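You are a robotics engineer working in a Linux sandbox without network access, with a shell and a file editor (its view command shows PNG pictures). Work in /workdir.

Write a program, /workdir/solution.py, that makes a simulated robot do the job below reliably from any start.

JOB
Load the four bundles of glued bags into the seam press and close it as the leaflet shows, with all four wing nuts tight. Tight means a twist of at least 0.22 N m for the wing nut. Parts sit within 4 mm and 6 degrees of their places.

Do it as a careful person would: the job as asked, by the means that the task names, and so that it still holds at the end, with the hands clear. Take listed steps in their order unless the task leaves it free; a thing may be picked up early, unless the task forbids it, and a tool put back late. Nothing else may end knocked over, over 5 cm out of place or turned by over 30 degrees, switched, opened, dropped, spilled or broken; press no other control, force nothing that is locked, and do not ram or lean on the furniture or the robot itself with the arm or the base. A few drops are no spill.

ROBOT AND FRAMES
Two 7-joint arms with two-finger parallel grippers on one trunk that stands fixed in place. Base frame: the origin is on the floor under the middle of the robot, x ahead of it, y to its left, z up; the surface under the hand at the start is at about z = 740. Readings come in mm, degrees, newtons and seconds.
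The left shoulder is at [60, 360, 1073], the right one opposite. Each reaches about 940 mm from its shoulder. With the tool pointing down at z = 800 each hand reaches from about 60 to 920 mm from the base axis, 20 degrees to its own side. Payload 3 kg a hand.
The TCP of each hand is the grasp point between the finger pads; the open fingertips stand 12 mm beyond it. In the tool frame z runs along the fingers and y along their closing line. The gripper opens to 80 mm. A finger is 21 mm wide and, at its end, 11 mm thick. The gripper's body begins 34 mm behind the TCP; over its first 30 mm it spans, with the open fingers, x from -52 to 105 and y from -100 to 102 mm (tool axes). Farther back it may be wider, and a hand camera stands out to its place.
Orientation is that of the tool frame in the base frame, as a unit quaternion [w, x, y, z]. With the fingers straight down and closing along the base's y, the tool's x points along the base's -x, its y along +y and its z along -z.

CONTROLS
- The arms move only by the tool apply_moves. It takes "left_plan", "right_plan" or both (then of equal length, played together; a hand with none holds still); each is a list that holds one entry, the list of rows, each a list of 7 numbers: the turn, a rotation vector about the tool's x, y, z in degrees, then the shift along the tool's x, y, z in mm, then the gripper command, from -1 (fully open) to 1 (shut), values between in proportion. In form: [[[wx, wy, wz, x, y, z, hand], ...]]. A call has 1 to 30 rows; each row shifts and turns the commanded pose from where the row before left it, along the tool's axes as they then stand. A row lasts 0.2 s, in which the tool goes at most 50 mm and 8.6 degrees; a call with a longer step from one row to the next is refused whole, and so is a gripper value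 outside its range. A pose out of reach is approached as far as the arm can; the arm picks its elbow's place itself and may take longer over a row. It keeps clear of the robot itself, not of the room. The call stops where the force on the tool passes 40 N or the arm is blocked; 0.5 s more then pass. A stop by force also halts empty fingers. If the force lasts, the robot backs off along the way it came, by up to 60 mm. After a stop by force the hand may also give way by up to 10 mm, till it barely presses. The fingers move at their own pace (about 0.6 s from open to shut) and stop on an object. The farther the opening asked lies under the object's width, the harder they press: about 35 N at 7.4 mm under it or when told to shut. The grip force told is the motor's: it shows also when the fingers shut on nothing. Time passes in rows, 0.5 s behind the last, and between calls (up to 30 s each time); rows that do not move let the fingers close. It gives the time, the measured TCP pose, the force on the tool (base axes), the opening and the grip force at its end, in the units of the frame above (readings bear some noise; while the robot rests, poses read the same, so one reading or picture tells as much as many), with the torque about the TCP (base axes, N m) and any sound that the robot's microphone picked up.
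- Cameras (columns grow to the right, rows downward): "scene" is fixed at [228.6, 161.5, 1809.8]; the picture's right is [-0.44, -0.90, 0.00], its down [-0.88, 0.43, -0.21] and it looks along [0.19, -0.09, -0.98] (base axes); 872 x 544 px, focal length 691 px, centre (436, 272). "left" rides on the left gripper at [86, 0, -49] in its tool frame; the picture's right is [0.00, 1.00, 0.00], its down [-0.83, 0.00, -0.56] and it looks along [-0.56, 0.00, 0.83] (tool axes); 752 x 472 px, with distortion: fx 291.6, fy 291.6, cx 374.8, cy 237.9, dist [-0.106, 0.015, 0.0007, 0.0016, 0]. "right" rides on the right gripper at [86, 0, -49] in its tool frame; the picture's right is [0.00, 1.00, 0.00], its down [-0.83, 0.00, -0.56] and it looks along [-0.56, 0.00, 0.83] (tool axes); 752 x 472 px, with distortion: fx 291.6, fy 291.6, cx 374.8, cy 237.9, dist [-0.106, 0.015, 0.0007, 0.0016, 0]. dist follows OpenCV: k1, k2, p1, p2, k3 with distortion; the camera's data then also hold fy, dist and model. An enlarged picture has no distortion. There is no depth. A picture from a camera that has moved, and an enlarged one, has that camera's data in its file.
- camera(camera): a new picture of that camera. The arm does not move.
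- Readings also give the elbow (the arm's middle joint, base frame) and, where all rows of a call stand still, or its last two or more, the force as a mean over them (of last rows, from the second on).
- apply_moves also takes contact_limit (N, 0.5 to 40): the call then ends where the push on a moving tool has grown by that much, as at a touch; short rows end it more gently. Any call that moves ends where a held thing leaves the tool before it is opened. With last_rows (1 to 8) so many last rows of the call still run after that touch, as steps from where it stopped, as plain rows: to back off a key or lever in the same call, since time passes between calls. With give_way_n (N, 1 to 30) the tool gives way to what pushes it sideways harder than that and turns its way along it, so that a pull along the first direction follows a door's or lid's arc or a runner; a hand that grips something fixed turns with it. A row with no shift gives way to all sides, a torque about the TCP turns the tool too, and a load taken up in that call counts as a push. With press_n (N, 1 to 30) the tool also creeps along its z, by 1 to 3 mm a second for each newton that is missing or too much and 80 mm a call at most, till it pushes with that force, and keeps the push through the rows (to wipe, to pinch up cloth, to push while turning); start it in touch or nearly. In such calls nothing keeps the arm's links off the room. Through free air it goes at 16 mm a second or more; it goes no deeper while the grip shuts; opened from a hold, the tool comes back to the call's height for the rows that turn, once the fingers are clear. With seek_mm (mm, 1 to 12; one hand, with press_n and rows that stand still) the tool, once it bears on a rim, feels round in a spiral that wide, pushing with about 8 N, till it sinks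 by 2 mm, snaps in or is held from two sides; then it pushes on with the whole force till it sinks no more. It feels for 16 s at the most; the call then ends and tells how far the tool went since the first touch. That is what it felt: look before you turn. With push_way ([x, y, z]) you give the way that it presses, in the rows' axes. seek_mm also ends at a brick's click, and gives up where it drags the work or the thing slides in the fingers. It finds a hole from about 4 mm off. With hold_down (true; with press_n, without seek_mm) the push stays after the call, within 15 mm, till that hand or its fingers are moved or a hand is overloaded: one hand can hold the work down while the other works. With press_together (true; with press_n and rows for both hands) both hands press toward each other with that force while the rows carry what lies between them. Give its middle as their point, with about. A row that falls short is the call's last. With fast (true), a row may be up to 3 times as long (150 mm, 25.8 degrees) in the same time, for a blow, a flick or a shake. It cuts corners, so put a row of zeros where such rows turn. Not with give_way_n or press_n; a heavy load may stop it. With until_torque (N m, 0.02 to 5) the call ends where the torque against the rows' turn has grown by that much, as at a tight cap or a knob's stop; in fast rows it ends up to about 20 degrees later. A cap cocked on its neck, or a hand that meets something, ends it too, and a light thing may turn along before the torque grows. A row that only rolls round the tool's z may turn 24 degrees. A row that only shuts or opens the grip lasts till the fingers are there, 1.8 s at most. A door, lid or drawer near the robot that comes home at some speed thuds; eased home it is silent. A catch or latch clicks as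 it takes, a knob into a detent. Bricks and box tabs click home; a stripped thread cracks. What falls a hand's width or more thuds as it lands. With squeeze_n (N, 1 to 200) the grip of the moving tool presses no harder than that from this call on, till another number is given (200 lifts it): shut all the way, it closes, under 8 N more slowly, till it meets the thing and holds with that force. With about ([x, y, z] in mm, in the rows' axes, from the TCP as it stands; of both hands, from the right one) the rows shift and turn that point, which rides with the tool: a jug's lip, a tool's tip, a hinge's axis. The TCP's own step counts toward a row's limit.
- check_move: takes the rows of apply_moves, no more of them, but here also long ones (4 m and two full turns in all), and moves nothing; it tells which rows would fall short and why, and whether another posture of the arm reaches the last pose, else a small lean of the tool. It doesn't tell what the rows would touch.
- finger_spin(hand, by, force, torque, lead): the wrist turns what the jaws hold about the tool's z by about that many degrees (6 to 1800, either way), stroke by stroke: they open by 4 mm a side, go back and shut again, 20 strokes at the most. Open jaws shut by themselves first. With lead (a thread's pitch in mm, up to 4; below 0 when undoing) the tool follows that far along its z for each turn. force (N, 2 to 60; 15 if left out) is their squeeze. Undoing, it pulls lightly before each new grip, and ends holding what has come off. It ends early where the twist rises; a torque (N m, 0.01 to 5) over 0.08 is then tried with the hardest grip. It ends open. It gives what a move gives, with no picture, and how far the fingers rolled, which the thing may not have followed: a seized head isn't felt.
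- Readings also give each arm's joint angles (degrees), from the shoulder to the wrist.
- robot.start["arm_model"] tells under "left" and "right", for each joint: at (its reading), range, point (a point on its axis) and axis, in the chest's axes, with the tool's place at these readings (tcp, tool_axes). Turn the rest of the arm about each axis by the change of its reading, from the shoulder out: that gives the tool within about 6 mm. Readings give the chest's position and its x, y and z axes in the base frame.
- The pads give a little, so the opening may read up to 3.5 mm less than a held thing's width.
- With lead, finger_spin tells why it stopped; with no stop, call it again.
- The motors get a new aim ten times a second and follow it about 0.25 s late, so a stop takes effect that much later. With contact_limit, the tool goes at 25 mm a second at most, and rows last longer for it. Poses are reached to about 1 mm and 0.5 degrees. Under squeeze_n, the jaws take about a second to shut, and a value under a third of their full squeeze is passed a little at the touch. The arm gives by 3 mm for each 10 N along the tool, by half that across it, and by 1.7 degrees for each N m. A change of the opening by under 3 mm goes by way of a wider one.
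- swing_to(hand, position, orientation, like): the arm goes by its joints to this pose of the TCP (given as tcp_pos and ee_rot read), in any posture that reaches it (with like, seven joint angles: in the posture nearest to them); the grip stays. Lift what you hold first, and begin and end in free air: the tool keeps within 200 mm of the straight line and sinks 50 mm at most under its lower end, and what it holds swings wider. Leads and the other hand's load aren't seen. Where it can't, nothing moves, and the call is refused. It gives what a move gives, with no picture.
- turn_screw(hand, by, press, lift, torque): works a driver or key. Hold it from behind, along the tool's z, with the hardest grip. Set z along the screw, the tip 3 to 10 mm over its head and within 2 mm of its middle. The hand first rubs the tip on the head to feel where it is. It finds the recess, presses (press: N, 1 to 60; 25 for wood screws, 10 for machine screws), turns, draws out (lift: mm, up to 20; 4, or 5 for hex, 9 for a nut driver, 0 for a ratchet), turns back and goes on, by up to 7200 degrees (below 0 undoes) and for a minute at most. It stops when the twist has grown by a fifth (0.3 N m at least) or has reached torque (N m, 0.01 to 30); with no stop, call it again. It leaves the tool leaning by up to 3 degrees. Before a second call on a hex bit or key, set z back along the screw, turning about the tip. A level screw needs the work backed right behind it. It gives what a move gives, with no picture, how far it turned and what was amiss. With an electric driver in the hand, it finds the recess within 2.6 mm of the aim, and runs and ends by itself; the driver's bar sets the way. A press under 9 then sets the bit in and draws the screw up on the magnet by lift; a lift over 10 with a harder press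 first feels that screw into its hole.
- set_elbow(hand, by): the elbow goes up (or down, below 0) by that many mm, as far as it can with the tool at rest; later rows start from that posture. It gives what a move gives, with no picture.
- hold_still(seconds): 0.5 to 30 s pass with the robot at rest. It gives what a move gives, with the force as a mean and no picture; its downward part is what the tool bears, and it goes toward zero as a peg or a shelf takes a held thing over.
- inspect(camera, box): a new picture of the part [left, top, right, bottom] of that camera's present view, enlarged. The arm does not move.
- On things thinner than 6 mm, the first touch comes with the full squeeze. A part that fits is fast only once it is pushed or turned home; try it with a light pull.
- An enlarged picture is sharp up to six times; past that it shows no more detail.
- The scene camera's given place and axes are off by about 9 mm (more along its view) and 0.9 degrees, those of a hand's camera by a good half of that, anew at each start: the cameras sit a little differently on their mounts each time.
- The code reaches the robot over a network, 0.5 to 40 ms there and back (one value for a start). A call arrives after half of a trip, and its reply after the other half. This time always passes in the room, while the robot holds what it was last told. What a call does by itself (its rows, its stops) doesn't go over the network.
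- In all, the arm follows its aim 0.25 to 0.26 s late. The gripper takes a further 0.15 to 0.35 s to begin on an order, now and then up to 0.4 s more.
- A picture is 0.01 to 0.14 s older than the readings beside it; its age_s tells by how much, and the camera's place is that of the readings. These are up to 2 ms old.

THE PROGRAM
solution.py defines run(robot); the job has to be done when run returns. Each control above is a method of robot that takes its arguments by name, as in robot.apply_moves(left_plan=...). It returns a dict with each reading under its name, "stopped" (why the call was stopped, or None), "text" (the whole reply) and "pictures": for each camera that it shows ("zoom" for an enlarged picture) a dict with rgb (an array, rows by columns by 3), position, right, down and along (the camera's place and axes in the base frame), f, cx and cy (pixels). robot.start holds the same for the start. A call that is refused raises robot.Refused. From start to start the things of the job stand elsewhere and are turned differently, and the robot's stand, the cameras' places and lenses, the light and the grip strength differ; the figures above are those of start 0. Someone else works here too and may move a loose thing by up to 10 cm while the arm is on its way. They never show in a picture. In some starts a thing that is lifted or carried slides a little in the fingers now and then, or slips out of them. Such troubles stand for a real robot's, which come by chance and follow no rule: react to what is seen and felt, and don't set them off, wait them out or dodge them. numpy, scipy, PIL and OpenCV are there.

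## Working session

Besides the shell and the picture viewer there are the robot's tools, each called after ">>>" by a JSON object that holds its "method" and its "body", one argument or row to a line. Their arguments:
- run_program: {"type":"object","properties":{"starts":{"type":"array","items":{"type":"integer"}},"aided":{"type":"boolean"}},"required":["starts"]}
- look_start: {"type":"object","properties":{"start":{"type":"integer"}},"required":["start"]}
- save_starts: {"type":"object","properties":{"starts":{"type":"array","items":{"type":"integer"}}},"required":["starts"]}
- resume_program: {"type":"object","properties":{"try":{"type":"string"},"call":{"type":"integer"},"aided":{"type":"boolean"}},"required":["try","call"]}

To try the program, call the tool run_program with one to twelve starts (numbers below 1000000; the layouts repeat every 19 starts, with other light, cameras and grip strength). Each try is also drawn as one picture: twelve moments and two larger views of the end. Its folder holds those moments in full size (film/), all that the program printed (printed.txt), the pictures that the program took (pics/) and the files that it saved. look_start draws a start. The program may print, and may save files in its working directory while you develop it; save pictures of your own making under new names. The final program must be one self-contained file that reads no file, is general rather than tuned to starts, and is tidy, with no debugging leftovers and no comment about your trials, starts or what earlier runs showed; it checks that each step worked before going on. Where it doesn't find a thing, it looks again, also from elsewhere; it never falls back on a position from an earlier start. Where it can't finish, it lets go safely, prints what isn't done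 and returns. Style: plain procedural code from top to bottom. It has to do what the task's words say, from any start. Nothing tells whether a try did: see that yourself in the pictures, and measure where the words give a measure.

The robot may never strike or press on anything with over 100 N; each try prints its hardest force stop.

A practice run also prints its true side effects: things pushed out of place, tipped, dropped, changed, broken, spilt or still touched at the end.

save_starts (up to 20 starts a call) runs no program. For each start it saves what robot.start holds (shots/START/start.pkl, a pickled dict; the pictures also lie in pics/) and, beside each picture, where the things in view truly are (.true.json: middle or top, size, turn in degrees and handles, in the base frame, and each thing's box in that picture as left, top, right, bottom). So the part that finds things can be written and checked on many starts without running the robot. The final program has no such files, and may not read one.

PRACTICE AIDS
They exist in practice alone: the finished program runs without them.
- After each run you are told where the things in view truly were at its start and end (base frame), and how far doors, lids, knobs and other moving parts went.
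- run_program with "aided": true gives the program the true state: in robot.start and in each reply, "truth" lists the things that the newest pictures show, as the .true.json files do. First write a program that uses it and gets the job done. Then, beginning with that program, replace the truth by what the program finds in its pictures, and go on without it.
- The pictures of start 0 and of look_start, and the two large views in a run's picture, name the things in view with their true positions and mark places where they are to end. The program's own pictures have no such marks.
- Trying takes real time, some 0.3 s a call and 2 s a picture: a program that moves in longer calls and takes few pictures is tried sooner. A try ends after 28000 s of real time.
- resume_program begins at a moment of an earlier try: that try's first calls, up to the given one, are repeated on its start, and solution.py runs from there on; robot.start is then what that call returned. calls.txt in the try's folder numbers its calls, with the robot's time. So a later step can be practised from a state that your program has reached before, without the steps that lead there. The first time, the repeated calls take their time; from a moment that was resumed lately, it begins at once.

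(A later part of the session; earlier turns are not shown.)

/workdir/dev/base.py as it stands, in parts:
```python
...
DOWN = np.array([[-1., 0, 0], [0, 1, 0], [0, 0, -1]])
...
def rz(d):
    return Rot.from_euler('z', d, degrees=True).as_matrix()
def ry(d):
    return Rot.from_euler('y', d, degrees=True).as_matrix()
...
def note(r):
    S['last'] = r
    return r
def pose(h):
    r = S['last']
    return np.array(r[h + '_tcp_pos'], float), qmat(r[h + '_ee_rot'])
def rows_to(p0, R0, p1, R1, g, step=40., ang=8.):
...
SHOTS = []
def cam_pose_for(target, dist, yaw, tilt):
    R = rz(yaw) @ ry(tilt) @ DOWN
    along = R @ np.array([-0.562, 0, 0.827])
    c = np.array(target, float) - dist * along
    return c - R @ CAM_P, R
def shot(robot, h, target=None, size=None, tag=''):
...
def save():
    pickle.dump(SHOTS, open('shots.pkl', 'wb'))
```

View /workdir/pics/a.png

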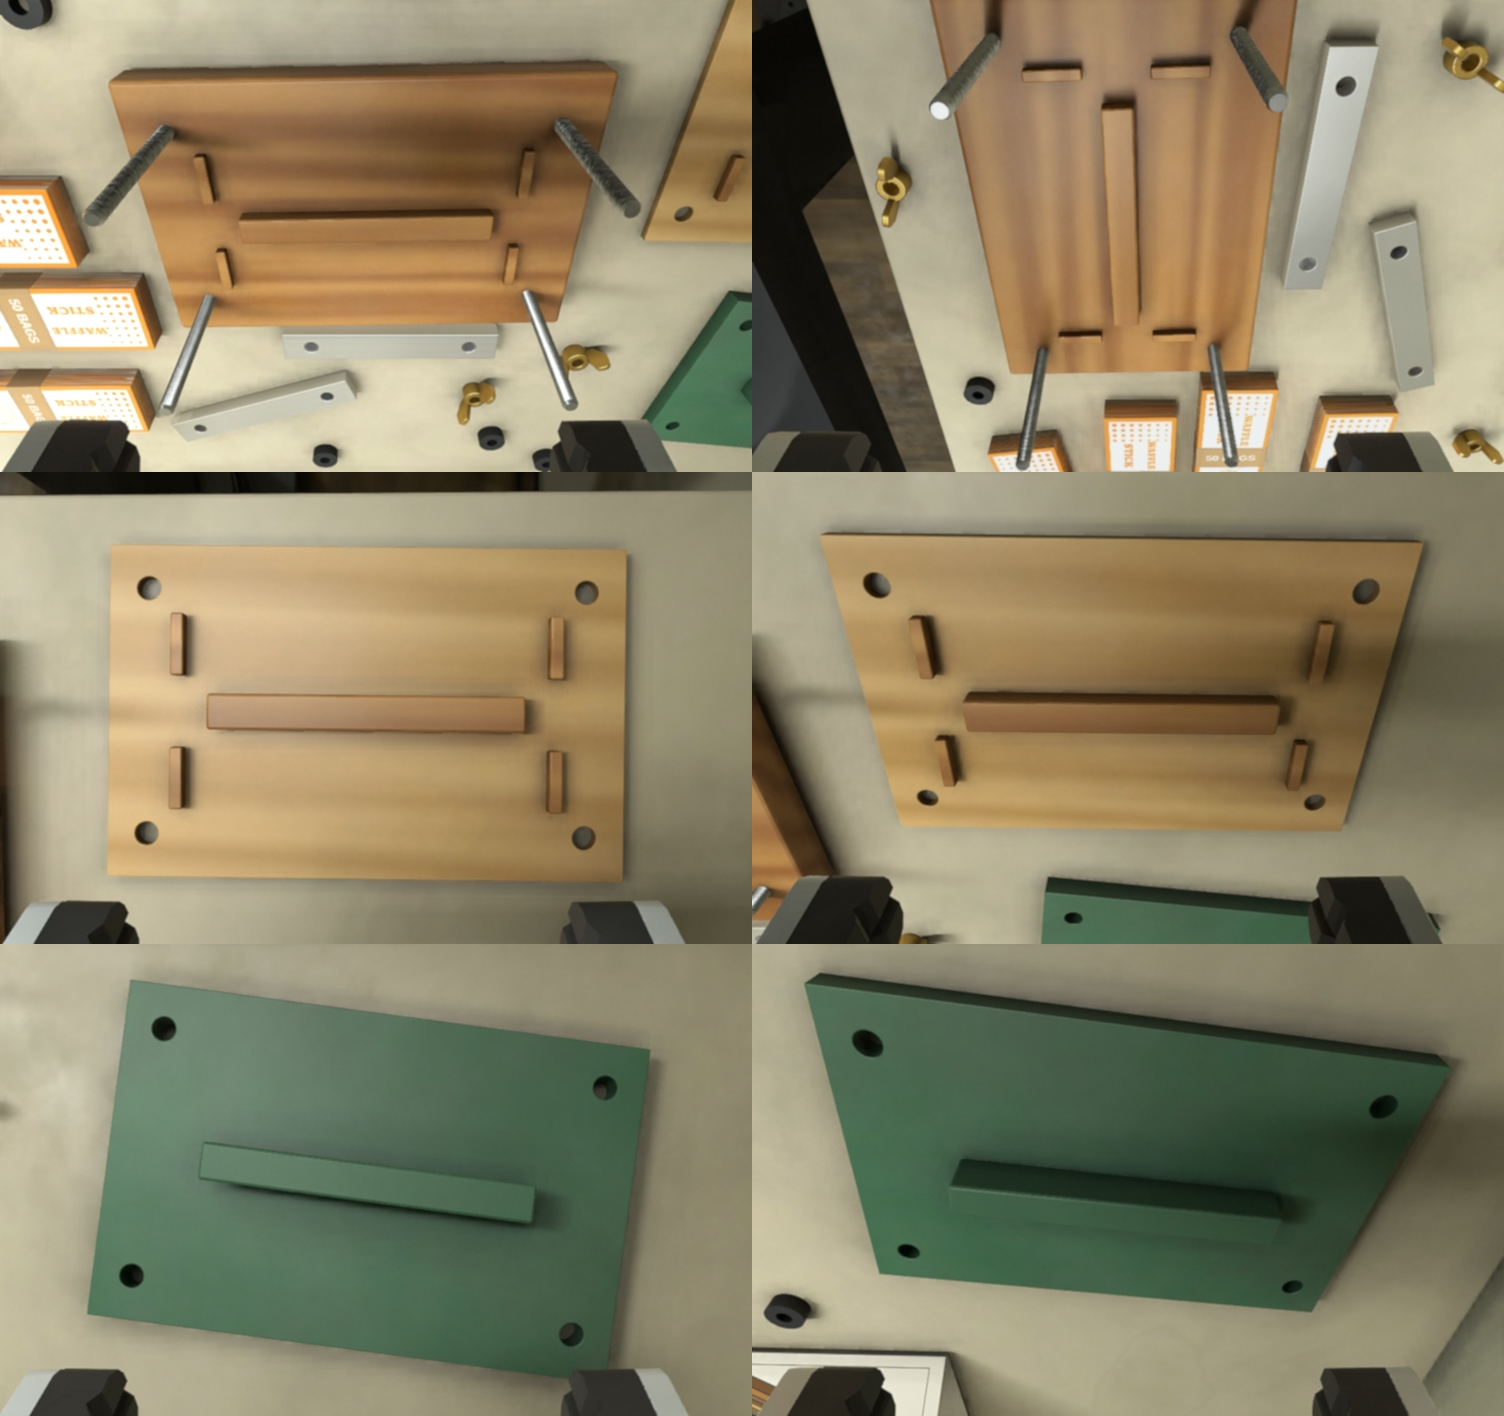

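View /workdir/pics/b.png

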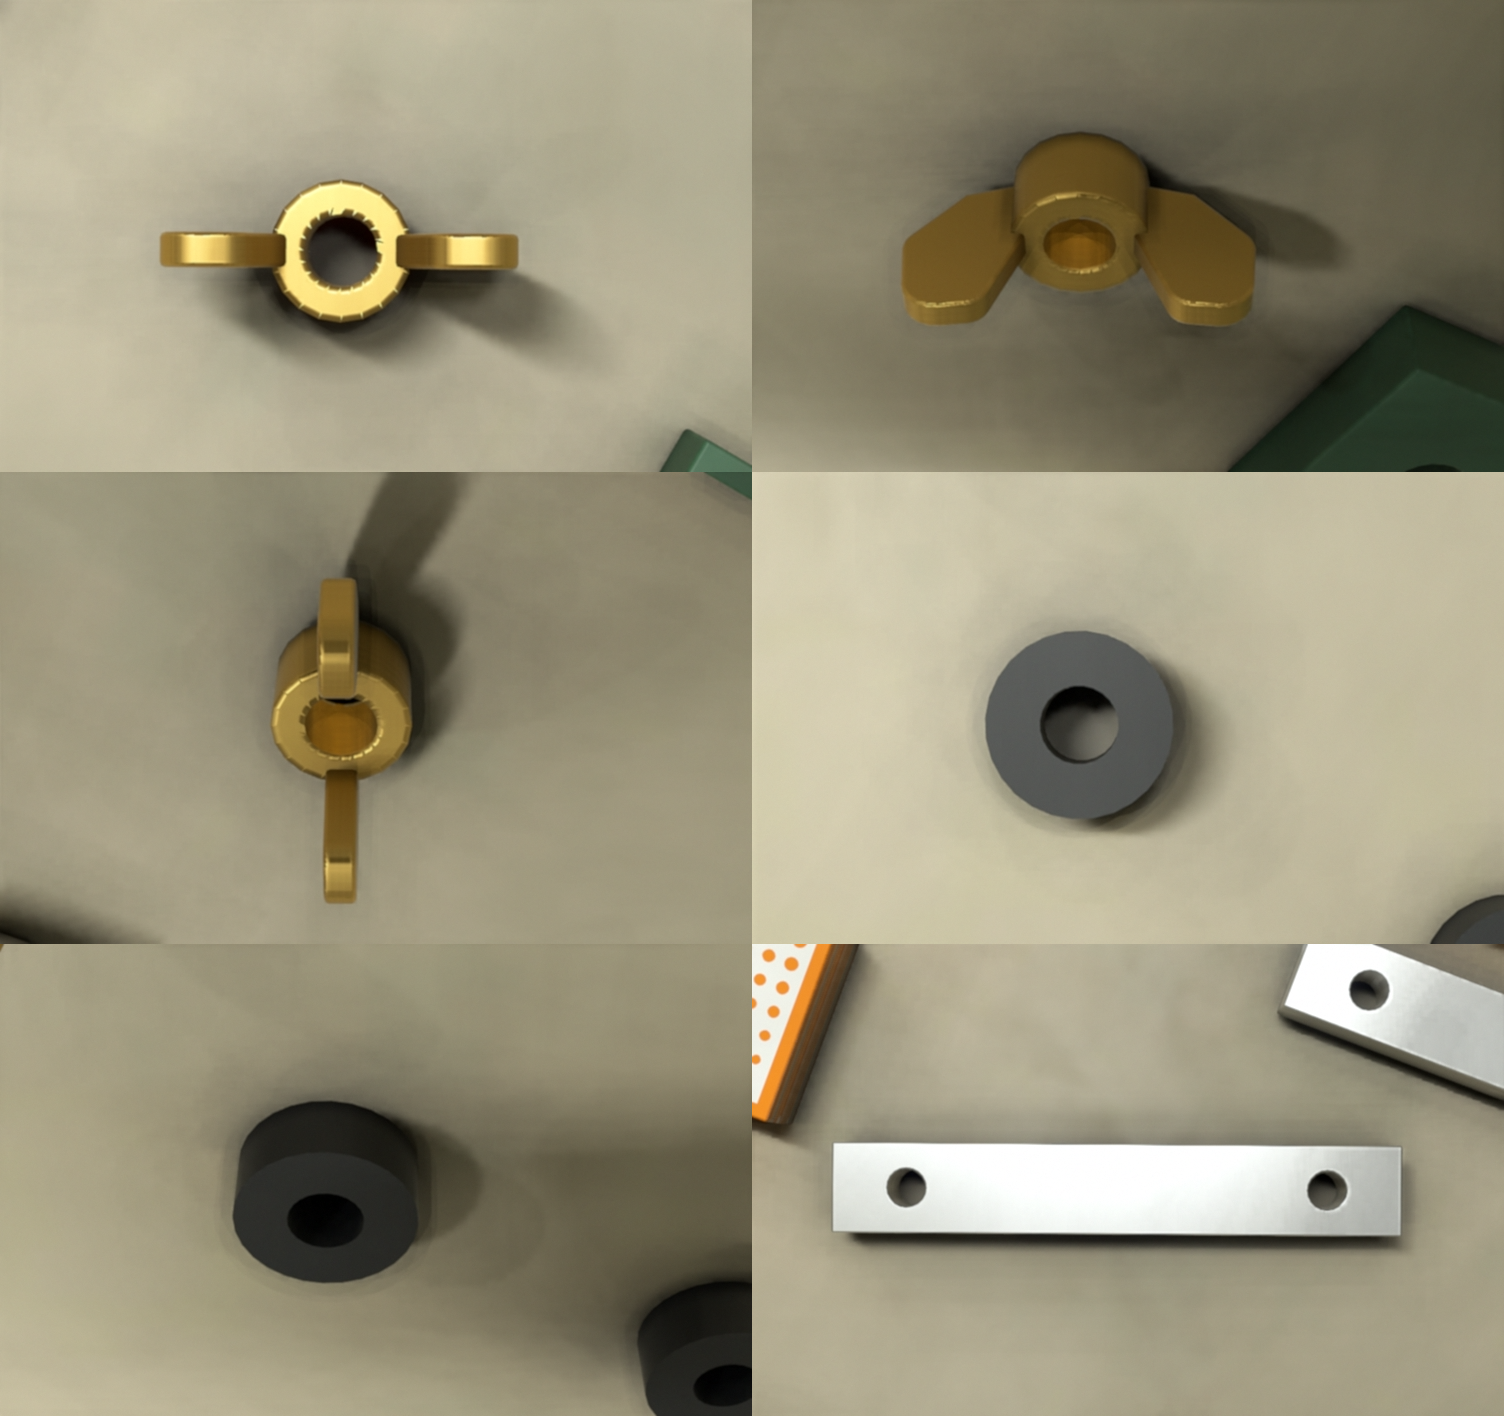

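```bash
cd /workdir; cat dev/base.py > solution.py; cat >> solution.py <<'EOF'

CMD = {}
def dr(robot, h, p, R, g=-1, **kw):
    p0, R0 = CMD[h]
    rows = rows_to(p0, R0, np.array(p, float), R, g)
    for i in range(0, len(rows), 30):
        r = note(robot.apply_moves(**{h + '_plan': [rows[i:i + 30]]}, **kw))
    CMD[h] = (np.array(p, float), R)
    p1, R1 = pose(h)
    print(h, 'go', np.round(p, 1), 'err', np.round(p1 - p, 1), np.round(Rot.from_matrix(R.T @ R1).as_rotvec(degrees=True), 2), r['stopped'], 't', r['time'], r[h + '_joint angles'])
    return r

def run(robot):
    import time
    t0 = time.time()
    note(robot.start)
    for h in ('left', 'right'):
        CMD[h] = (pose(h)[0], DOWN)
    dr(robot, 'right', [400, -450, 1050], DOWN)
    bed = [400, 74, 780]
    def view(p, R, tag, wide=False):
        r = dr(robot, 'left', p, R)
        note(robot.hold_still(seconds=0.6))
        shot(robot, 'left', None if wide else bed, 400, tag)
        SHOTS[-1]['cmd'] = CMD['left']
    p, R = cam_pose_for(bed, 290, 0, 0)
    for d in [(0, 0, 0), (0, 0, 0), (1, 0, 0), (1, .5, 0), (1, .5, -10), (1, .5, -20), (0, 0, -20), (10, 0, -20), (10, 10, -20), (10, 10, 20), (0, 0, 0)]:
        view(p + d, R, 'small')
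    view(p, R, 'wide', True)
    for yaw, tilt, dist in [(0, 34, 280), (-45, 0, 300), (-90, 0, 340), (-90, 25, 330), (-135, 0, 300), (-170, 0, 290), (-90, 0, 400), (0, 0, 400), (45, 0, 320), (0, 0, 290)]:
        view(*cam_pose_for(bed, dist, yaw, tilt), 'big')
    r = note(robot.set_elbow(hand='left', by=200))
    print(r['text'])
    view(p, R, 'elbow')
    save()
    for b in range(2):
        dr(robot, 'left', [640, 150 - 60 * b, 1000], ry(-15) @ DOWN)
        shot(robot, 'left', [850, 215 - 150 * b, 945], 130)
    dr(robot, 'left', [450, 250, 1000], DOWN)
    dr(robot, 'right', [450, -50, 1000], rz(90) @ ry(-45) @ DOWN)
    shot(robot, 'right', [430, 250, 1070], 400)
    dr(robot, 'left', [450, 250, 1000], rz(-90) @ DOWN)
    shot(robot, 'right', [430, 250, 1070], 400)
    dr(robot, 'left', [450, 250, 1130], rz(-45) @ DOWN)
    shot(robot, 'right', [430, 250, 1170], 400)
    save()
    print(time.time() - t0)
EOF
cat > dev/fit.py <<'EOF'
import numpy as np, cv2
from scipy.spatial.transform import Rotation as Rot

def frame(p=(0, 0, 0), R=np.eye(3)):
    T = np.eye(4); T[:3, :3] = R; T[:3, 3] = p
    return T
def inv(T):
    return frame(-T[:3, :3].T @ T[:3, 3], T[:3, :3].T)
def put(T, P):
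    return np.asarray(P, float) @ T[:3, :3].T + T[:3, 3]
def twist(d):
    return frame(d[:3], Rot.from_rotvec(d[3:]).as_matrix())
def box(x, y, z, lx, ly, h):
    return ('box', np.array([x - lx / 2, y - ly / 2, z]), np.array([x + lx / 2, y + ly / 2, z + h]))
def rod(x, y, z, r, h):
    return ('rod', np.array([x, y, z]), r, h)
def hole(x, y, z, r):
    return ('hole', np.array([x, y, z]), r)
def pixels(pic, P):
    xy = P[:, :2] / np.maximum(P[:, 2:], 1.)
    if 'dist' in pic:
        k1, k2, p1, p2, k3 = pic['dist']
        x, y = xy.T
        r2 = np.minimum(x * x + y * y, 4.)
        k = 1 + r2 * (k1 + r2 * (k2 + r2 * k3))
        xy = np.c_[x * k + 2 * p1 * x * y + p2 * (r2 + 2 * x * x), y * k + p1 * (r2 + 2 * y * y) + 2 * p2 * x * y]
    return xy * [pic['f'], pic.get('fy', pic['f'])] + [pic['cx'], pic['cy']]
def line(a, b, step):
    a, b = np.array(a, float), np.array(b, float)
    n = max(1, int(np.linalg.norm(b - a) / step))
    t = (np.arange(n) + .5) / n
    return a + t[:, None] * (b - a), np.tile((b - a) / np.linalg.norm(b - a), (n, 1))
def ring(c, r, step):
    n = max(12, int(2 * np.pi * r / step))
    a = np.arange(n) * 2 * np.pi / n
    return c + r * np.c_[np.cos(a), np.sin(a), 0 * a], np.c_[-np.sin(a), np.cos(a), 0 * a]
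def outline(shape, eye, step):
    out = []
    for s in shape:
        if s[0] == 'box':
            lo, hi = s[1:]
            c = [(lo[0], lo[1]), (hi[0], lo[1]), (hi[0], hi[1]), (lo[0], hi[1])]
            for i in range(4):
                out.append(line((*c[i], hi[2]), (*c[(i + 1) % 4], hi[2]), step * 2))
        elif s[0] == 'rod':
            c, r, h = s[1:]
            out.append(ring(c + [0, 0, h], r, step / 2))
            d = eye[:2] - c[:2]
            if np.linalg.norm(d) > 2 * r:
                for a in np.arctan2(d[1], d[0]) + np.array([-1, 1]) * np.arccos(r / np.linalg.norm(d)):
                    p = c + [r * np.cos(a), r * np.sin(a), 0]
                    out.append(line(p, p + [0, 0, h], step))
        else:
            out.append(ring(s[1], s[2], step / 2))
    return np.vstack([o[0] for o in out]), np.vstack([o[1] for o in out]), np.concatenate([[i] * len(o[0]) for i, o in enumerate(out)])
def hidden(P, eye, shape, grow=-.2):
    d = eye - P
    d[np.abs(d) < 1e-9] = 1e-9
    hit = np.zeros(len(P), bool)
    for s in shape:
        if s[0] == 'box':
            a, b = (s[1] - grow - P) / d, (s[2] + grow - P) / d
            t0, t1 = np.minimum(a, b).max(1), np.maximum(a, b).min(1)
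        elif s[0] == 'rod':
            c, r, h = s[1:]
            q = P[:, :2] - c[:2]
            A, B = (d[:, :2] ** 2).sum(1), (q * d[:, :2]).sum(1)
            root = np.sqrt(np.maximum(B * B - A * ((q * q).sum(1) - (r + grow) ** 2), 0))
            a, b = (c[2] - grow - P[:, 2]) / d[:, 2], (c[2] + h + grow - P[:, 2]) / d[:, 2]
            t0, t1 = np.maximum((-B - root) / A, np.minimum(a, b)), np.minimum((-B + root) / A, np.maximum(a, b))
        else:
            continue
        hit |= (t0 < t1) & (t1 > 0) & (t0 < 1)
    return hit
def sample(img, uv):
    return cv2.remap(img, uv[..., 0].astype(np.float32), uv[..., 1].astype(np.float32), cv2.INTER_CUBIC, borderMode=cv2.BORDER_REPLICATE)
def edge_offsets(pic, uv, nrm, reach):
    if 'soft' not in pic:
        pic['soft'] = cv2.GaussianBlur(np.log(pic['rgb'].astype(np.float32) + 40), (0, 0), .7)
    s = np.arange(-np.ceil(reach) - 1.5, np.ceil(reach) + 1.6, .5)
    tan = nrm[:, ::-1] * [1, -1]
    prof = sum(sample(pic['soft'], uv[:, None] + s[None, :, None] * nrm[:, None] + k * tan[:, None]) for k in (-1.2, 0, 1.2)) / 3
    g = np.linalg.norm(prof[:, 2:] - prof[:, :-2], axis=2)
    a, b, c = g[:, :-2], g[:, 1:-1], g[:, 2:]
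    peak = (b > a) & (b >= c) & (b > .015)
    off = s[2:-2] + .25 * (a - c) / np.minimum(a - 2 * b + c, -1e-6)
    return np.where(peak, off, 0), np.where(peak, b, 0)
def fit(pic, shape, T, sigma, reaches, step=2., covers=(), debug=None):
    """T: part -> camera"""
    T0, d = T, np.zeros(6)
    W = np.diag(1 / np.array(sigma, float) ** 2)
    for reach in reaches:
        T = T0 @ twist(d)
        eye = inv(T)[:3, 3]
        P, tan, ids = outline(shape, eye, step)
        uv = pixels(pic, put(T, P))
        H, Wd = pic['rgb'].shape[:2]
        ok = ~hidden(P, eye, shape) & (uv > 4).all(1) & (uv < [Wd - 5, H - 5]).all(1)
        P, tan, uv, ids = P[ok], tan[ok], uv[ok], ids[ok]
        t = pixels(pic, put(T, P + .1 * tan)) - uv
        nrm = t[:, ::-1] * [1, -1] / np.maximum(np.linalg.norm(t, axis=1), 1e-9)[:, None]
        off, mag = edge_offsets(pic, uv, nrm, reach)
        eps = np.array([.05] * 3 + [.0005] * 3)
        J = np.stack([((pixels(pic, put(T0 @ twist(d + e), P)) - uv) * nrm).sum(1) / e.sum() for e in np.diag(eps)], 1)
        x = np.zeros(6)
        for tol in (reach, reach * .7, reach * .5, reach * .4):
            res = off - (J @ x)[:, None]
            like = np.sqrt(mag) * np.exp(-.5 * (res / tol) ** 2)
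            k = like.argmax(1)
            i = np.arange(len(P))
            w = np.minimum(mag[i, k] / .1, 1) / (1 + (res[i, k] / (.5 * tol)) ** 2) ** 2 / (.5 * tol + 1) ** 2
            A = (J.T * w) @ J + W
            x = np.linalg.solve(A, (J.T * w) @ off[i, k] - W @ d)
        d = d + x
    res = off[i, k] - J @ x
    good = (np.abs(res) < 1) & (mag[i, k] > 0)
    if debug is not None:
        debug.update(uv=uv + nrm * (J @ x)[:, None], found=uv + nrm * off[i, k][:, None], good=good, res=res, P=P, ids=ids, nrm=nrm, w=w, cov=np.linalg.inv(A))
    return T0 @ twist(d), good.mean()
def draw(pic, dbg, k=2):
    im = cv2.resize(pic['rgb'], None, fx=k, fy=k, interpolation=cv2.INTER_CUBIC)[:, :, ::-1].copy()
    for u, g in zip(dbg['uv'], dbg['good']):
        cv2.circle(im, tuple(int(v) for v in ((u + .5) * k - .5) * 16), 16, (255, 255, 0) if g else (0, 0, 255), -1, cv2.LINE_AA, 4)
    return im
EOF
```

```text
(no output)
```

>>> {"method": "run_program", "body": {
  "starts": [0]
}}

```text
start 0: the program ran to its end; ended at 77 s after 82 calls; force stops 0; side effects: none; picture: runs/005_start0/film.png
truly, at the start (base frame, mm): press bed middle [400.0, 74.0, 794.0], turned -89.0 degrees; glued sleeve bundle middle [327.0, -224.0, 749.0], turned 99.0 degrees; glued sleeve bundle middle [410.0, -185.0, 749.0], turned -90.0 degrees; thin middle board middle [352.0, 367.0, 748.0], turned -91.0 degrees; glued sleeve bundle middle [482.0, -154.0, 749.0], turned -90.0 degrees; glued sleeve bundle middle [576.0, -181.0, 749.0], turned -90.0 degrees; green top board middle [562.0, 428.0, 756.0], turned -98.0 degrees; clamp bar middle [513.0, 90.0, 746.0], turned 0.0 degrees; clamp bar middle [586.0, -10.0, 746.0], turned 21.0 degrees; thick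 washer middle [655.0, 36.0, 744.0], turned -62.0 degrees; thick washer middle [630.0, 179.0, 744.0], turned -171.0 degrees; thick washer middle [289.0, -89.0, 744.0], turned -67.0 degrees; thick washer middle [662.0, 231.0, 744.0], turned 87.0 degrees; wing nut middle [531.0, 228.0, 751.0], turned 117.0 degrees; wing nut middle [572.0, 157.0, 751.0], turned 147.0 degrees; wing nut middle [269.0, 88.0, 751.0], turned 80.0 degrees
truly, at the end (base frame, mm): press bed middle [400.0, 74.0, 794.0], turned -89.0 degrees; glued sleeve bundle middle [327.0, -224.0, 749.0], turned 99.0 degrees; glued sleeve bundle middle [410.0, -185.0, 749.0], turned -90.0 degrees; thin middle board middle [352.0, 367.0, 748.0], turned -91.0 degrees; glued sleeve bundle middle [482.0, -154.0, 749.0], turned -90.0 degrees; glued sleeve bundle middle [576.0, -181.0, 749.0], turned -90.0 degrees; green top board middle [562.0, 428.0, 756.0], turned -98.0 degrees; clamp bar middle [513.0, 90.0, 746.0], turned 0.0 degrees; clamp bar middle [586.0, -10.0, 746.0], turned 21.0 degrees; thick washer middle [655.0, 36.0, 744.0], turned -62.0 degrees; thick washer middle [630.0, 179.0, 744.0], turned -171.0 degrees; thick washer middle [289.0, -89.0, 744.0], turned -67.0 degrees; thick washer middle [662.0, 231.0, 744.0], turned 87.0 degrees; wing nut middle [531.0, 228.0, 751.0], turned 117.0 degrees; wing nut middle [572.0, 157.0, 751.0], turned 147.0 degrees; wing nut middle [269.0, 88.0, 751.0], turned 80.0 degrees
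1025. ] err [0.3 2.8 1.2] [-0.22 -0.09 -0.13] None t 37.2 [10.7, -4.9, 36.0, 128.7, -15.0, 74.1, -37.3]
left go [458.4 132.4 979.1] err [-1.8  1.2  0.8] [-0.19  0.17 -0.03] None t 40.2 [10.9, -8.5, 18.7, 142.6, 3.8, 45.3, -108.2]
left go [475.8  87.4 970.8] err [ 0.7  1.8 -0.6] [-0.12  0.1   0.24] None t 42.9 [13.9, -0.9, 19.3, 135.8, 0.4, 44.9, -137.4]
left go [ 400.   212.8 1061.8] err [-2.4  1.  -0.2] [-0.24 -0.24 -0.49] None t 46.7 [2.9, -33.4, 19.3, 150.7, 12.1, 61.5, -76.2]
left go [ 261.2   74.  1061.8] err [ 0.  -0.4 -1.4] [ 0.11 -0.11  0.  ] None t 50.8 [-1.0, -54.5, 48.7, 151.0, 39.2, 75.6, 21.2]
left go [333.6   7.6 995.6] err [ 0.2  0.6 -1. ] [-0.41  0.08 -0.39] None t 53.6 [-27.2, -46.0, 74.4, 139.8, 49.1, 66.4, 61.1]
left go [323.   74.  970.8] err [-1.3  0.1  1.3] [0.11 0.   0.23] None t 56.5 [-15.5, -40.5, 64.3, 152.3, 44.3, 57.1, 14.1]
time: 59.1
left_tcp_pos: [323.7, 75.0, 971.0]
left_ee_rot: [0.001, -0.001, 1.0, 0.001]
left_force: [0.9, -0.5, 0.3]
left_torque: [0.01, 0.03, -0.05]
left_opening: 80.0
left_gripper_force: 0.2
left_joint angles: [15.5, -22.4, 33.2, 154.8, 16.7, 45.5, 34.9]
left_elbow: [-6.2, 333.0, 1391.5]
left hand out of reach, approached as far as the arm can: row 1
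right_tcp_pos: [401.0, -449.7, 1045.1]
right_ee_rot: [0.0, 0.0, 1.0, 0.0]
right_force: [-0.5, 0.5, -0.3]
right_torque: [-0.02, 0.01, 0.02]
right_opening: 80.2
right_gripper_force: 0.1
right_joint angles: [-0.8, -34.7, -13.8, 154.9, -9.0, 59.4, -7.5]
right_elbow: [-52.6, -379.2, 1380.0]
chest position: [-0.5, 0.2, 1074.0]
chest axes: [[1.0, -0.0001, -0.0001], [0.0001, 1.0, -0.0001], [0.0001, 0.0001, 1.0]]
left go [323.   74.  970.8] err [0.5 0.8 0.3] [-0.11 -0.11 -0.11] None t 59.8 [15.5, -22.4, 33.2, 154.8, 16.8, 45.5, 34.8]
left go [ 640  150 1000] err [-1.6 -1.7  1. ] [ 0.03 -0.17  0.23] None t 65.7 [-1.8, 11.1, 23.2, 120.4, -16.4, 36.2, 32.4]
left go [ 640   90 1000] err [-1.9 -1.5  2.7] [-0.1  -0.17  0.13] None t 66.6 [3.4, 14.9, 23.7, 114.8, -20.0, 39.5, 39.9]
left go [ 450  250 1000] err [0.1 2.6 2. ] [ 0.11 -0.11  0.11] None t 69.3 [-2.1, -20.2, 17.6, 150.2, 8.0, 49.4, 9.3]
right go [ 450  -50 1000] err [-1.   1.4 -1.7] [-0.12  0.1   0.14] None t 72.4 [102.0, -21.4, -68.0, 147.3, 49.5, 23.4, -102.0]
left go [ 450  250 1000] err [-0.6  0.9  0.2] [0.08 0.08 0.08] None t 75.3 [12.1, -19.3, 3.7, 150.6, 1.5, 48.8, -75.6]
left go [ 450  250 1130] err [ 0.5  0.9 -0.2] [-0.04 -0.11 -0.08] None t 77.2 [3.6, -28.0, 10.5, 137.4, 5.1, 70.1, -33.8]
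58.20815467834473
```

```bash
cd /workdir/dev; cat > an2.py <<'EOF'
import pickle,numpy as np,cv2
from base import *
from fit import *
np.set_printoptions(suppress=True,linewidth=200,precision=2)
D=pickle.load(open('/workdir/runs/005_start0/shots.pkl','rb'))
def bed(t=20,rib=12,st=8,sx=85,top=109):
    return [box(0,0,0,248,164,t),box(0,0,t,140,16,rib)]+[box(a*sx,b*30,t,6,28,st) for a in(-1,1) for b in(-1,1)]+[rod(a*100,b*56,t,4,top-t) for a in(-1,1) for b in(-1,1)]
B=frame([400,74,740],rz(-89))
def camT(c): return frame(c['position'],np.array([c['right'],c['down'],c['along']]).T)
ims=[]
for n,s in enumerate(D):
    if 'cmd' not in s: continue
    dbg={}
    T,q=fit(s['pic'],bed(),inv(camT(s['pic']))@B,[10,10,10,.03,.03,.03],[16,10,6,3,2,1.5],debug=dbg)
    s['T']=T
    print(n,s['tag'],round(q,2),(camT(s['pic'])@T)[:3,3],np.sqrt(np.diag(dbg['cov']))[:3])
    ims.append(draw(s['pic'],dbg))
cv2.imwrite('/workdir/pics/a.png',np.vstack([ims[0],ims[14]]))
cv2.imwrite('/workdir/pics/b.png',np.vstack([np.hstack([D[-5]['pic']['rgb'],D[-4]['pic']['rgb']])[::-1,::-1],np.hstack([D[-3]['pic']['rgb'],D[-2]['pic']['rgb']])[::-1,::-1]])[:,:,::-1])
EOF
python3 an2.py
```

```text
0 small 0.5 [404.5   72.19 735.06] [0.13 0.2  0.26]
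1 small 0.48 [404.25  72.19 735.35] [0.13 0.21 0.27]
2 small 0.73 [398.97  69.41 742.57] [0.07 0.15 0.17]
3 small 0.45 [404.13  72.09 735.03] [0.15 0.3  0.33]
4 small 0.74 [399.15  68.29 742.79] [0.07 0.14 0.17]
5 small 0.72 [398.98  68.85 743.05] [0.07 0.15 0.16]
6 small 0.73 [398.01  70.44 743.44] [0.07 0.15 0.16]
7 small 0.53 [402.66  71.15 737.3 ] [0.14 0.23 0.23]
8 small 0.49 [399.09  69.95 744.08] [0.14 0.18 0.24]
9 small 0.44 [402.95  71.9  734.  ] [0.17 0.31 0.44]
10 small 0.52 [404.07  72.27 734.99] [0.12 0.2  0.27]
11 wide 0.74 [397.44  67.68 742.65] [0.16 0.27 0.36]
12 big 0.66 [400.39  68.29 741.17] [0.1  0.13 0.24]
13 big 0.51 [391.89  75.79 747.89] [0.18 0.18 0.29]
14 big 0.74 [394.97  73.15 742.7 ] [0.15 0.07 0.21]
15 big 0.71 [394.04  73.72 742.13] [0.1  0.08 0.24]
16 big 0.47 [397.01  76.52 742.33] [0.18 0.24 0.35]
17 big 0.72 [397.49  77.78 742.61] [0.09 0.16 0.18]
18 big 0.67 [394.34  73.13 742.04] [0.2  0.08 0.29]
19 big 0.51 [406.01  72.48 732.11] [0.14 0.27 0.38]
20 big 0.54 [399.23  68.8  745.13] [0.16 0.22 0.35]
21 big 0.56 [404.15  71.53 736.51] [0.13 0.21 0.27]
22 elbow 0.5 [404.42  71.75 736.19] [0.14 0.2  0.27]
```

View /workdir/pics/a.png

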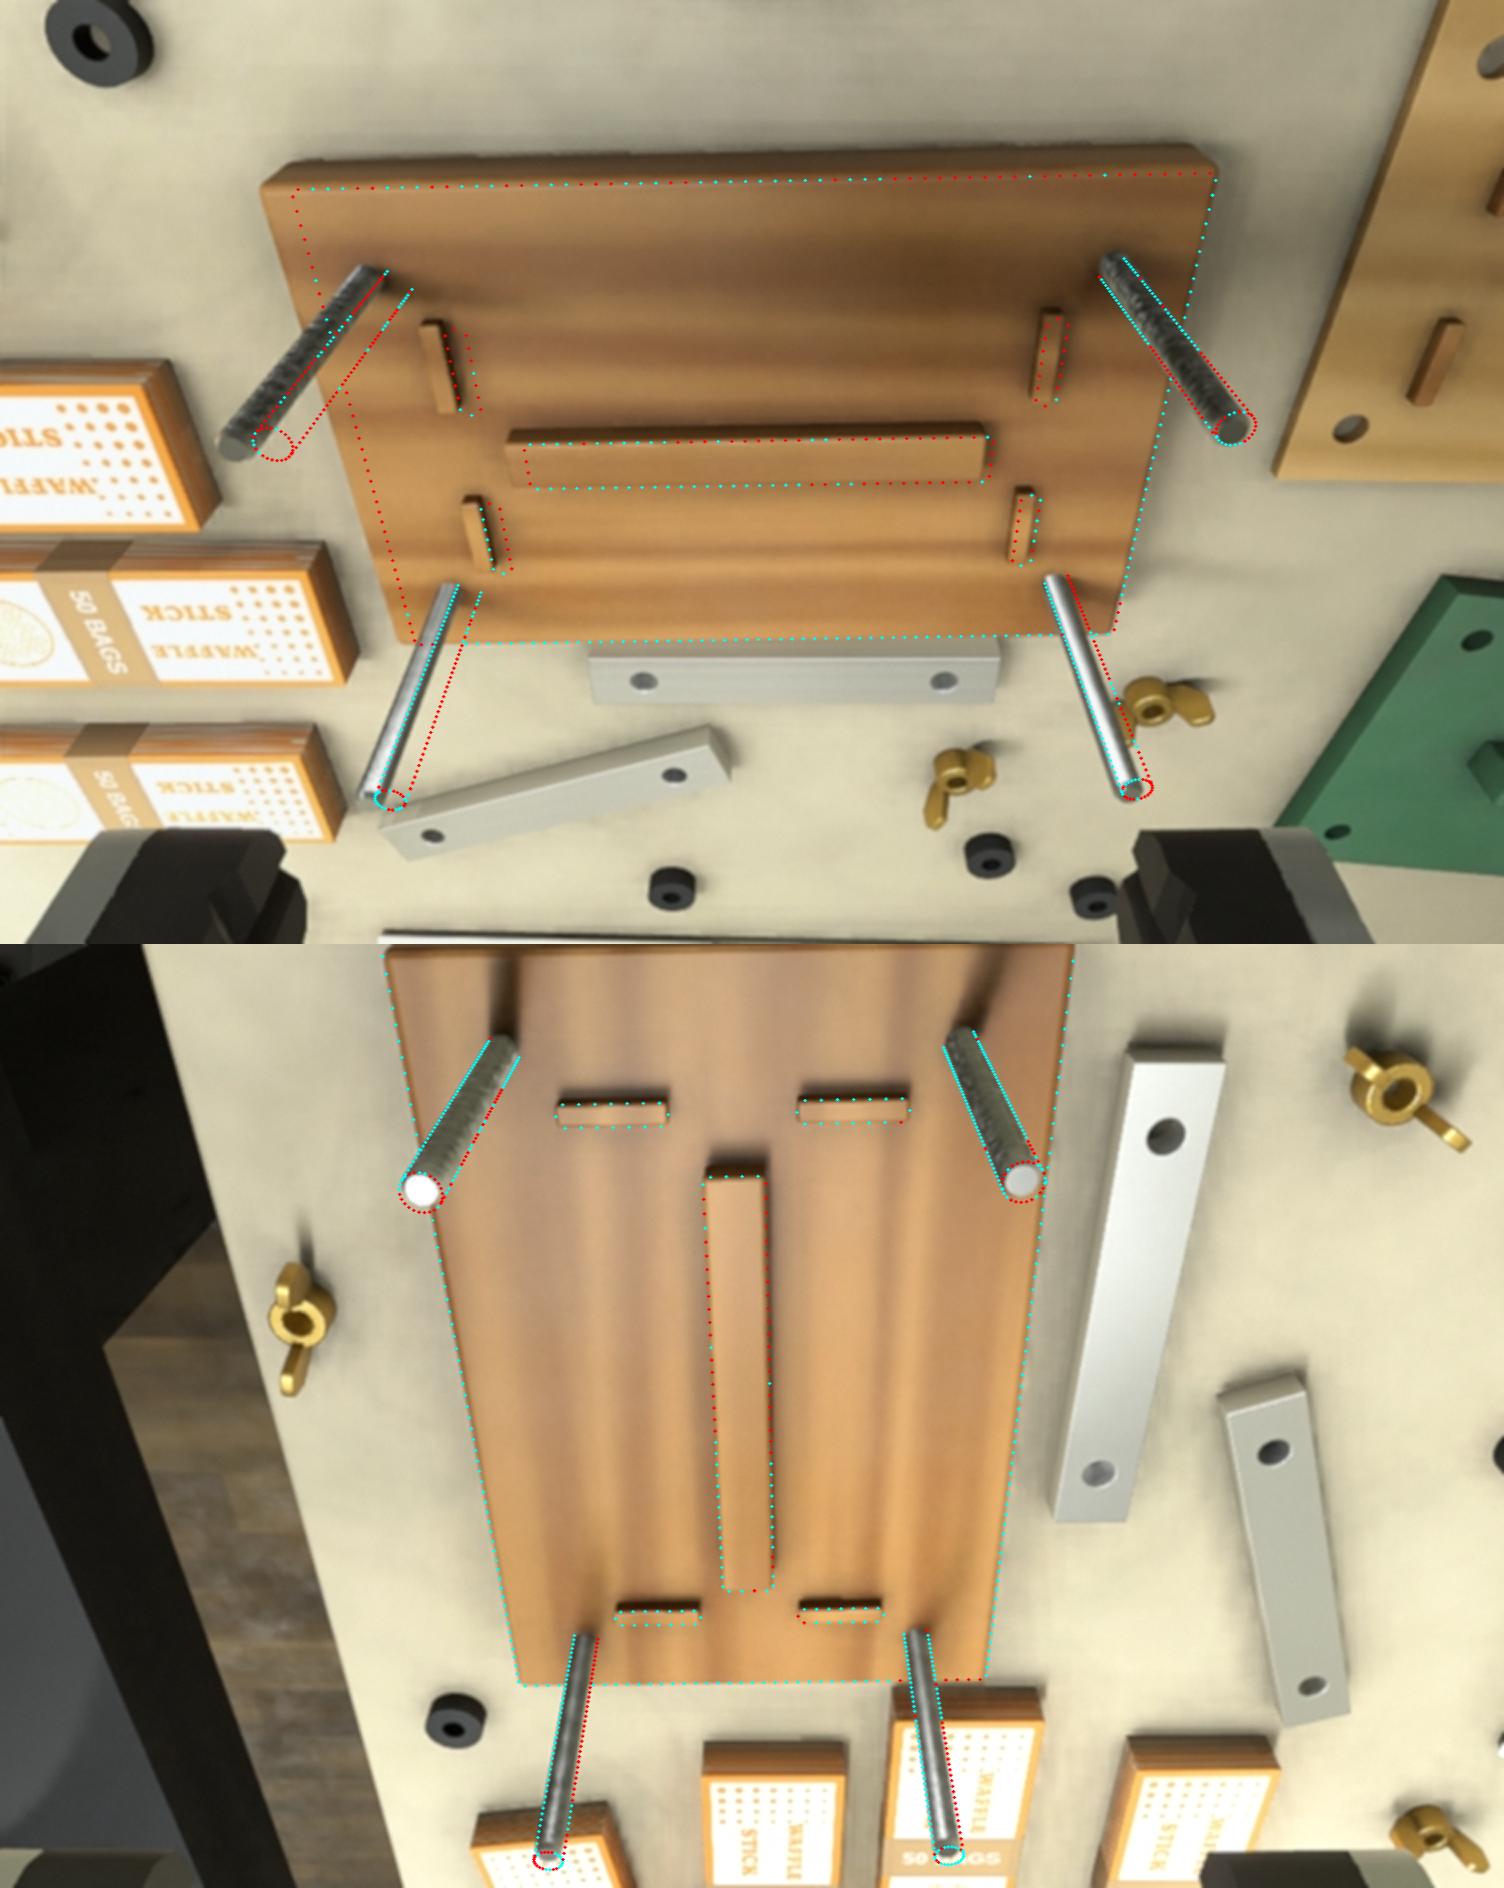

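View /workdir/pics/b.png

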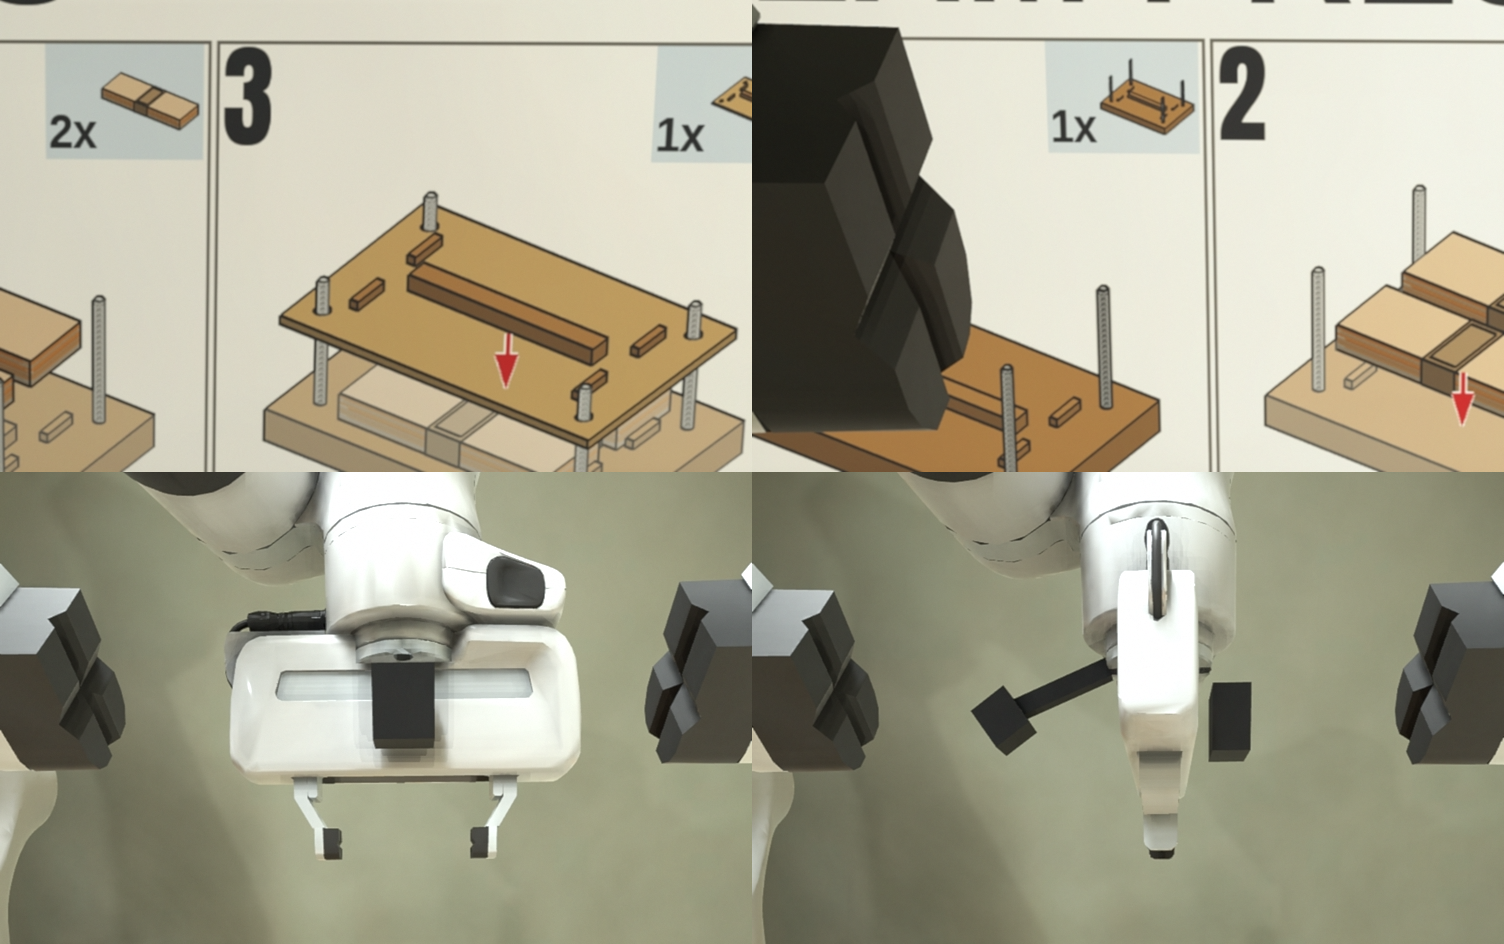

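```bash
cd /workdir/dev; python3 - <<'EOF'
s=open('fit.py').read()
s=s.replace("    return np.where(peak, off, 0), np.where(peak, b, 0)","    return np.where(peak, off, 0), np.where(peak, b, 0)")
s=s.replace("""        x = np.zeros(6)
        for tol""","""        x = np.zeros(6)
        if reach == reaches[0] and reach > 4:
            x = coarse_shift(mag, J, np.array(sigma, float))
            reach = 2.5
        for tol""")
s=s.replace("def fit(pic","""def coarse_shift(mag, J, sigma):
    rng = np.random.default_rng(0)
    pick = np.arange(0, len(J), 1 + len(J) // 300)
    mag, J = np.minimum(mag[pick], .3).astype(np.float32) ** .5, J[pick]
    n = mag.shape[1]
    X = rng.normal(size=(3000, 6)) * sigma * .7
    for blur, spread in ((5, .25), (4, .12), (3, .06), (2, .03), (2, 0)):
        field = cv2.dilate(mag, np.ones((1, 3)))
        field = np.pad(cv2.GaussianBlur(field, (4 * blur + 1, 1), blur / 1.5), ((0, 0), (1, 1)))
        k = np.clip(np.rint(2 * X @ J.T + (n + 1) / 2), 0, n + 1).astype(int)
        score = field[np.arange(len(J)), k].mean(1) * (1 - .005 * ((X / sigma) ** 2).sum(1))
        best = X[np.argsort(-score)[:30]]
        X = np.vstack([best, np.repeat(best, 50, 0) + rng.normal(size=(1500, 6)) * sigma * spread])
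    return best[0]
def fit(pic""")
s=s.replace("out.append(ring(c + [0, 0, h], r, step / 2))","out.append(ring(c + [0, 0, h], r - .9, step / 2))").replace("line(p, p + [0, 0, h], step)","line(p, p + [0, 0, h - 1], step)")
open('fit.py','w').write(s)
s=open('an2.py').read()
s=s.replace("[10,10,10,.03,.03,.03],[16,10,6,3,2,1.5]","[6,6,4,.01,.01,.02],[25,3,2,1.5]")
s+='''
from scipy.optimize import minimize
G=[s for s in D if s.get('tag')=='big']
res={}
for s in G:
    dbg={}
    fit(s['pic'],bed(),s['T'],[3,3,3,.01,.01,.01],[3,3],debug=dbg)
    for i in np.unique(dbg['ids']):
        m=dbg['ids']==i
        res.setdefault(i,[]).append(np.median(dbg['res'][m]))
for i in res: print(i,np.array(res[i]))
'''
open('an2.py','w').write(s)
EOF
time python3 an2.py
```

```text
0 small 0.73 [398.37  68.29 742.66] [0.07 0.15 0.18]
1 small 0.74 [398.35  68.29 742.64] [0.07 0.15 0.18]
2 small 0.76 [398.98  69.4  742.53] [0.08 0.15 0.18]
3 small 0.76 [398.97  67.58 742.6 ] [0.07 0.15 0.18]
4 small 0.75 [399.1   68.24 742.74] [0.07 0.15 0.17]
5 small 0.74 [398.98  68.85 743.04] [0.07 0.15 0.16]
6 small 0.73 [398.05  70.42 743.41] [0.08 0.15 0.17]
7 small 0.74 [398.3   67.99 743.91] [0.08 0.15 0.17]
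8 small 0.75 [400.09  67.32 743.69] [0.08 0.15 0.18]
9 small 0.75 [398.36  67.7  741.93] [0.07 0.14 0.19]
10 small 0.75 [397.87  67.94 742.92] [0.08 0.15 0.18]
11 wide 0.75 [397.45  67.71 742.65] [0.15 0.26 0.36]
12 big 0.78 [400.8   67.92 742.46] [0.1  0.08 0.22]
13 big 0.74 [394.82  69.16 742.89] [0.13 0.14 0.25]
14 big 0.76 [394.98  73.16 742.6 ] [0.15 0.07 0.2 ]
15 big 0.75 [394.02  73.66 742.03] [0.11 0.08 0.27]
16 big 0.75 [394.24  76.54 741.96] [0.14 0.2  0.3 ]
17 big 0.73 [397.41  77.91 742.52] [0.1  0.18 0.24]
18 big 0.73 [394.3   73.12 742.32] [0.17 0.07 0.22]
19 big 0.76 [398.41  68.26 742.37] [0.08 0.18 0.25]
20 big 0.75 [401.94  69.5  742.4 ] [0.11 0.17 0.29]
21 big 0.74 [398.66  68.04 743.51] [0.07 0.15 0.18]
22 elbow 0.75 [398.55  67.94 743.58] [0.07 0.15 0.18]
0 [-0.04  0.61 -0.1   0.07  0.01 -0.07 -0.1   2.66  1.56  2.34]
1 [ 0.07 -0.16 -0.1  -0.21 -0.58 -0.28 -0.09  0.08 -0.06  0.02]
2 [-0.11 -0.11 -0.06  0.12  0.95  1.81 -0.09 -0.13 -0.08 -0.27]
3 [-0.89  0.84 -0.37  0.73  0.26 -0.26 -0.34 -0.13]
4 [-0.45 -0.11  1.    1.28  1.22  0.91  0.85 -0.18 -0.34 -0.35]
5 [-0.01  0.71  0.44 -0.22  0.6   0.85  0.58 -0.34  0.24  0.7 ]
6 [ 1.52 -0.59  1.15  1.66  0.19  0.21  1.1  -0.24  0.99  0.21]
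7 [0.91 0.14 0.68 1.43 0.39 0.52 0.75 1.03 0.97 0.79]
8 [ 1.16  0.51 -1.03  1.36  0.72  0.06 -1.04  0.23  0.27  0.36]
9 [ 0.92  0.63 -0.56  1.29  1.58  1.24 -0.76  0.9  -0.13  0.53]
10 [ 0.95  1.3  -0.94  1.19 -0.   -0.03 -0.82  0.4   0.88  0.79]
11 [ 0.5   0.01  0.38  0.92  0.09 -0.05  0.56  0.65  0.18  0.43]
12 [ 1.11  0.06 -0.82 -0.86 -0.58  0.62 -0.86 -0.26 -0.2  -0.49]
13 [ 1.05  0.62 -0.46  1.16 -0.28  1.43  1.09  0.72 -0.07  0.41]
14 [ 1.44 -0.34 -0.64  1.55 -0.02  0.5  -0.71  0.11  0.38  0.1 ]
15 [ 0.13  0.17  0.57  0.93  0.65 -0.32  0.56  0.53  0.44  0.68]
16 [1.17 0.98 0.28 1.09 0.34 0.3  1.03 0.17 0.16 0.03]
17 [-0.64 -0.05  0.57  1.08  0.51  0.61  1.11  0.57  0.96  0.63]
18 [ 1.28  0.39  1.34 -0.75  0.16 -0.33  1.46  0.24  0.98  0.49]
19 [ 0.24 -0.32 -0.55  0.21 -0.19  0.12 -0.31  0.62  1.45  0.08]
20 [-0.92  0.53  1.22  1.17 -0.14 -0.26 -1.16 -0.13 -0.15 -0.23]
21 [ 1.06  0.39  0.06  0.57 -0.26  0.43  0.17  0.27  0.39  0.31]
22 [-0.93 -0.57 -0.4  -0.72  0.46  0.33 -0.6  -0.37 -0.49 -0.03]
23 [ 0.16 -0.49 -0.23  0.41  0.27  0.6  -0.25  0.41  0.67  0.17]
24 [-0.09  0.02  0.08  0.13  0.3   0.07  0.03  0.57 -0.82  1.09]
25 [-0.01 -0.11 -0.53 -0.73 -1.04  0.06 -1.42 -0.45 -0.13 -0.15]
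26 [ 0.02  1.63  0.12  0.24 -0.02 -0.08  0.1   0.52  0.4   0.04]
27 [ 0.68  0.13  0.07 -0.11  0.22  0.25  0.14  1.15 -1.4   2.06]
28 [ 0.16 -0.18 -0.54  0.38 -0.13 -1.14 -0.72 -0.56 -0.21 -0.41]
29 [-0.2   0.48  0.49 -0.25 -0.06  0.07  0.43  0.31  0.88  0.55]
30 [-0.11 -0.58 -0.1  -0.62  1.19  0.12  0.77 -0.18 -0.65]
31 [-0.49 -0.29 -1.21 -0.99 -0.57 -0.34 -1.21 -0.36 -0.36 -0.07]
32 [0.17 1.34 0.17 0.12 0.5  0.61 0.26 0.49 0.25 1.34]
33 [-1.11 -0.45 -1.01 -1.45  0.2   0.11  0.12  1.39 -0.73 -1.61]
34 [-0.21 -0.28 -1.1  -1.27 -0.01 -0.42 -1.08 -0.53 -0.46 -0.48]
35 [0.97 0.23 0.19 0.22 0.92 0.86 0.2  0.46 0.56 0.46]
real	0m9.544s
user	0m11.157s
sys	0m4.950s
```

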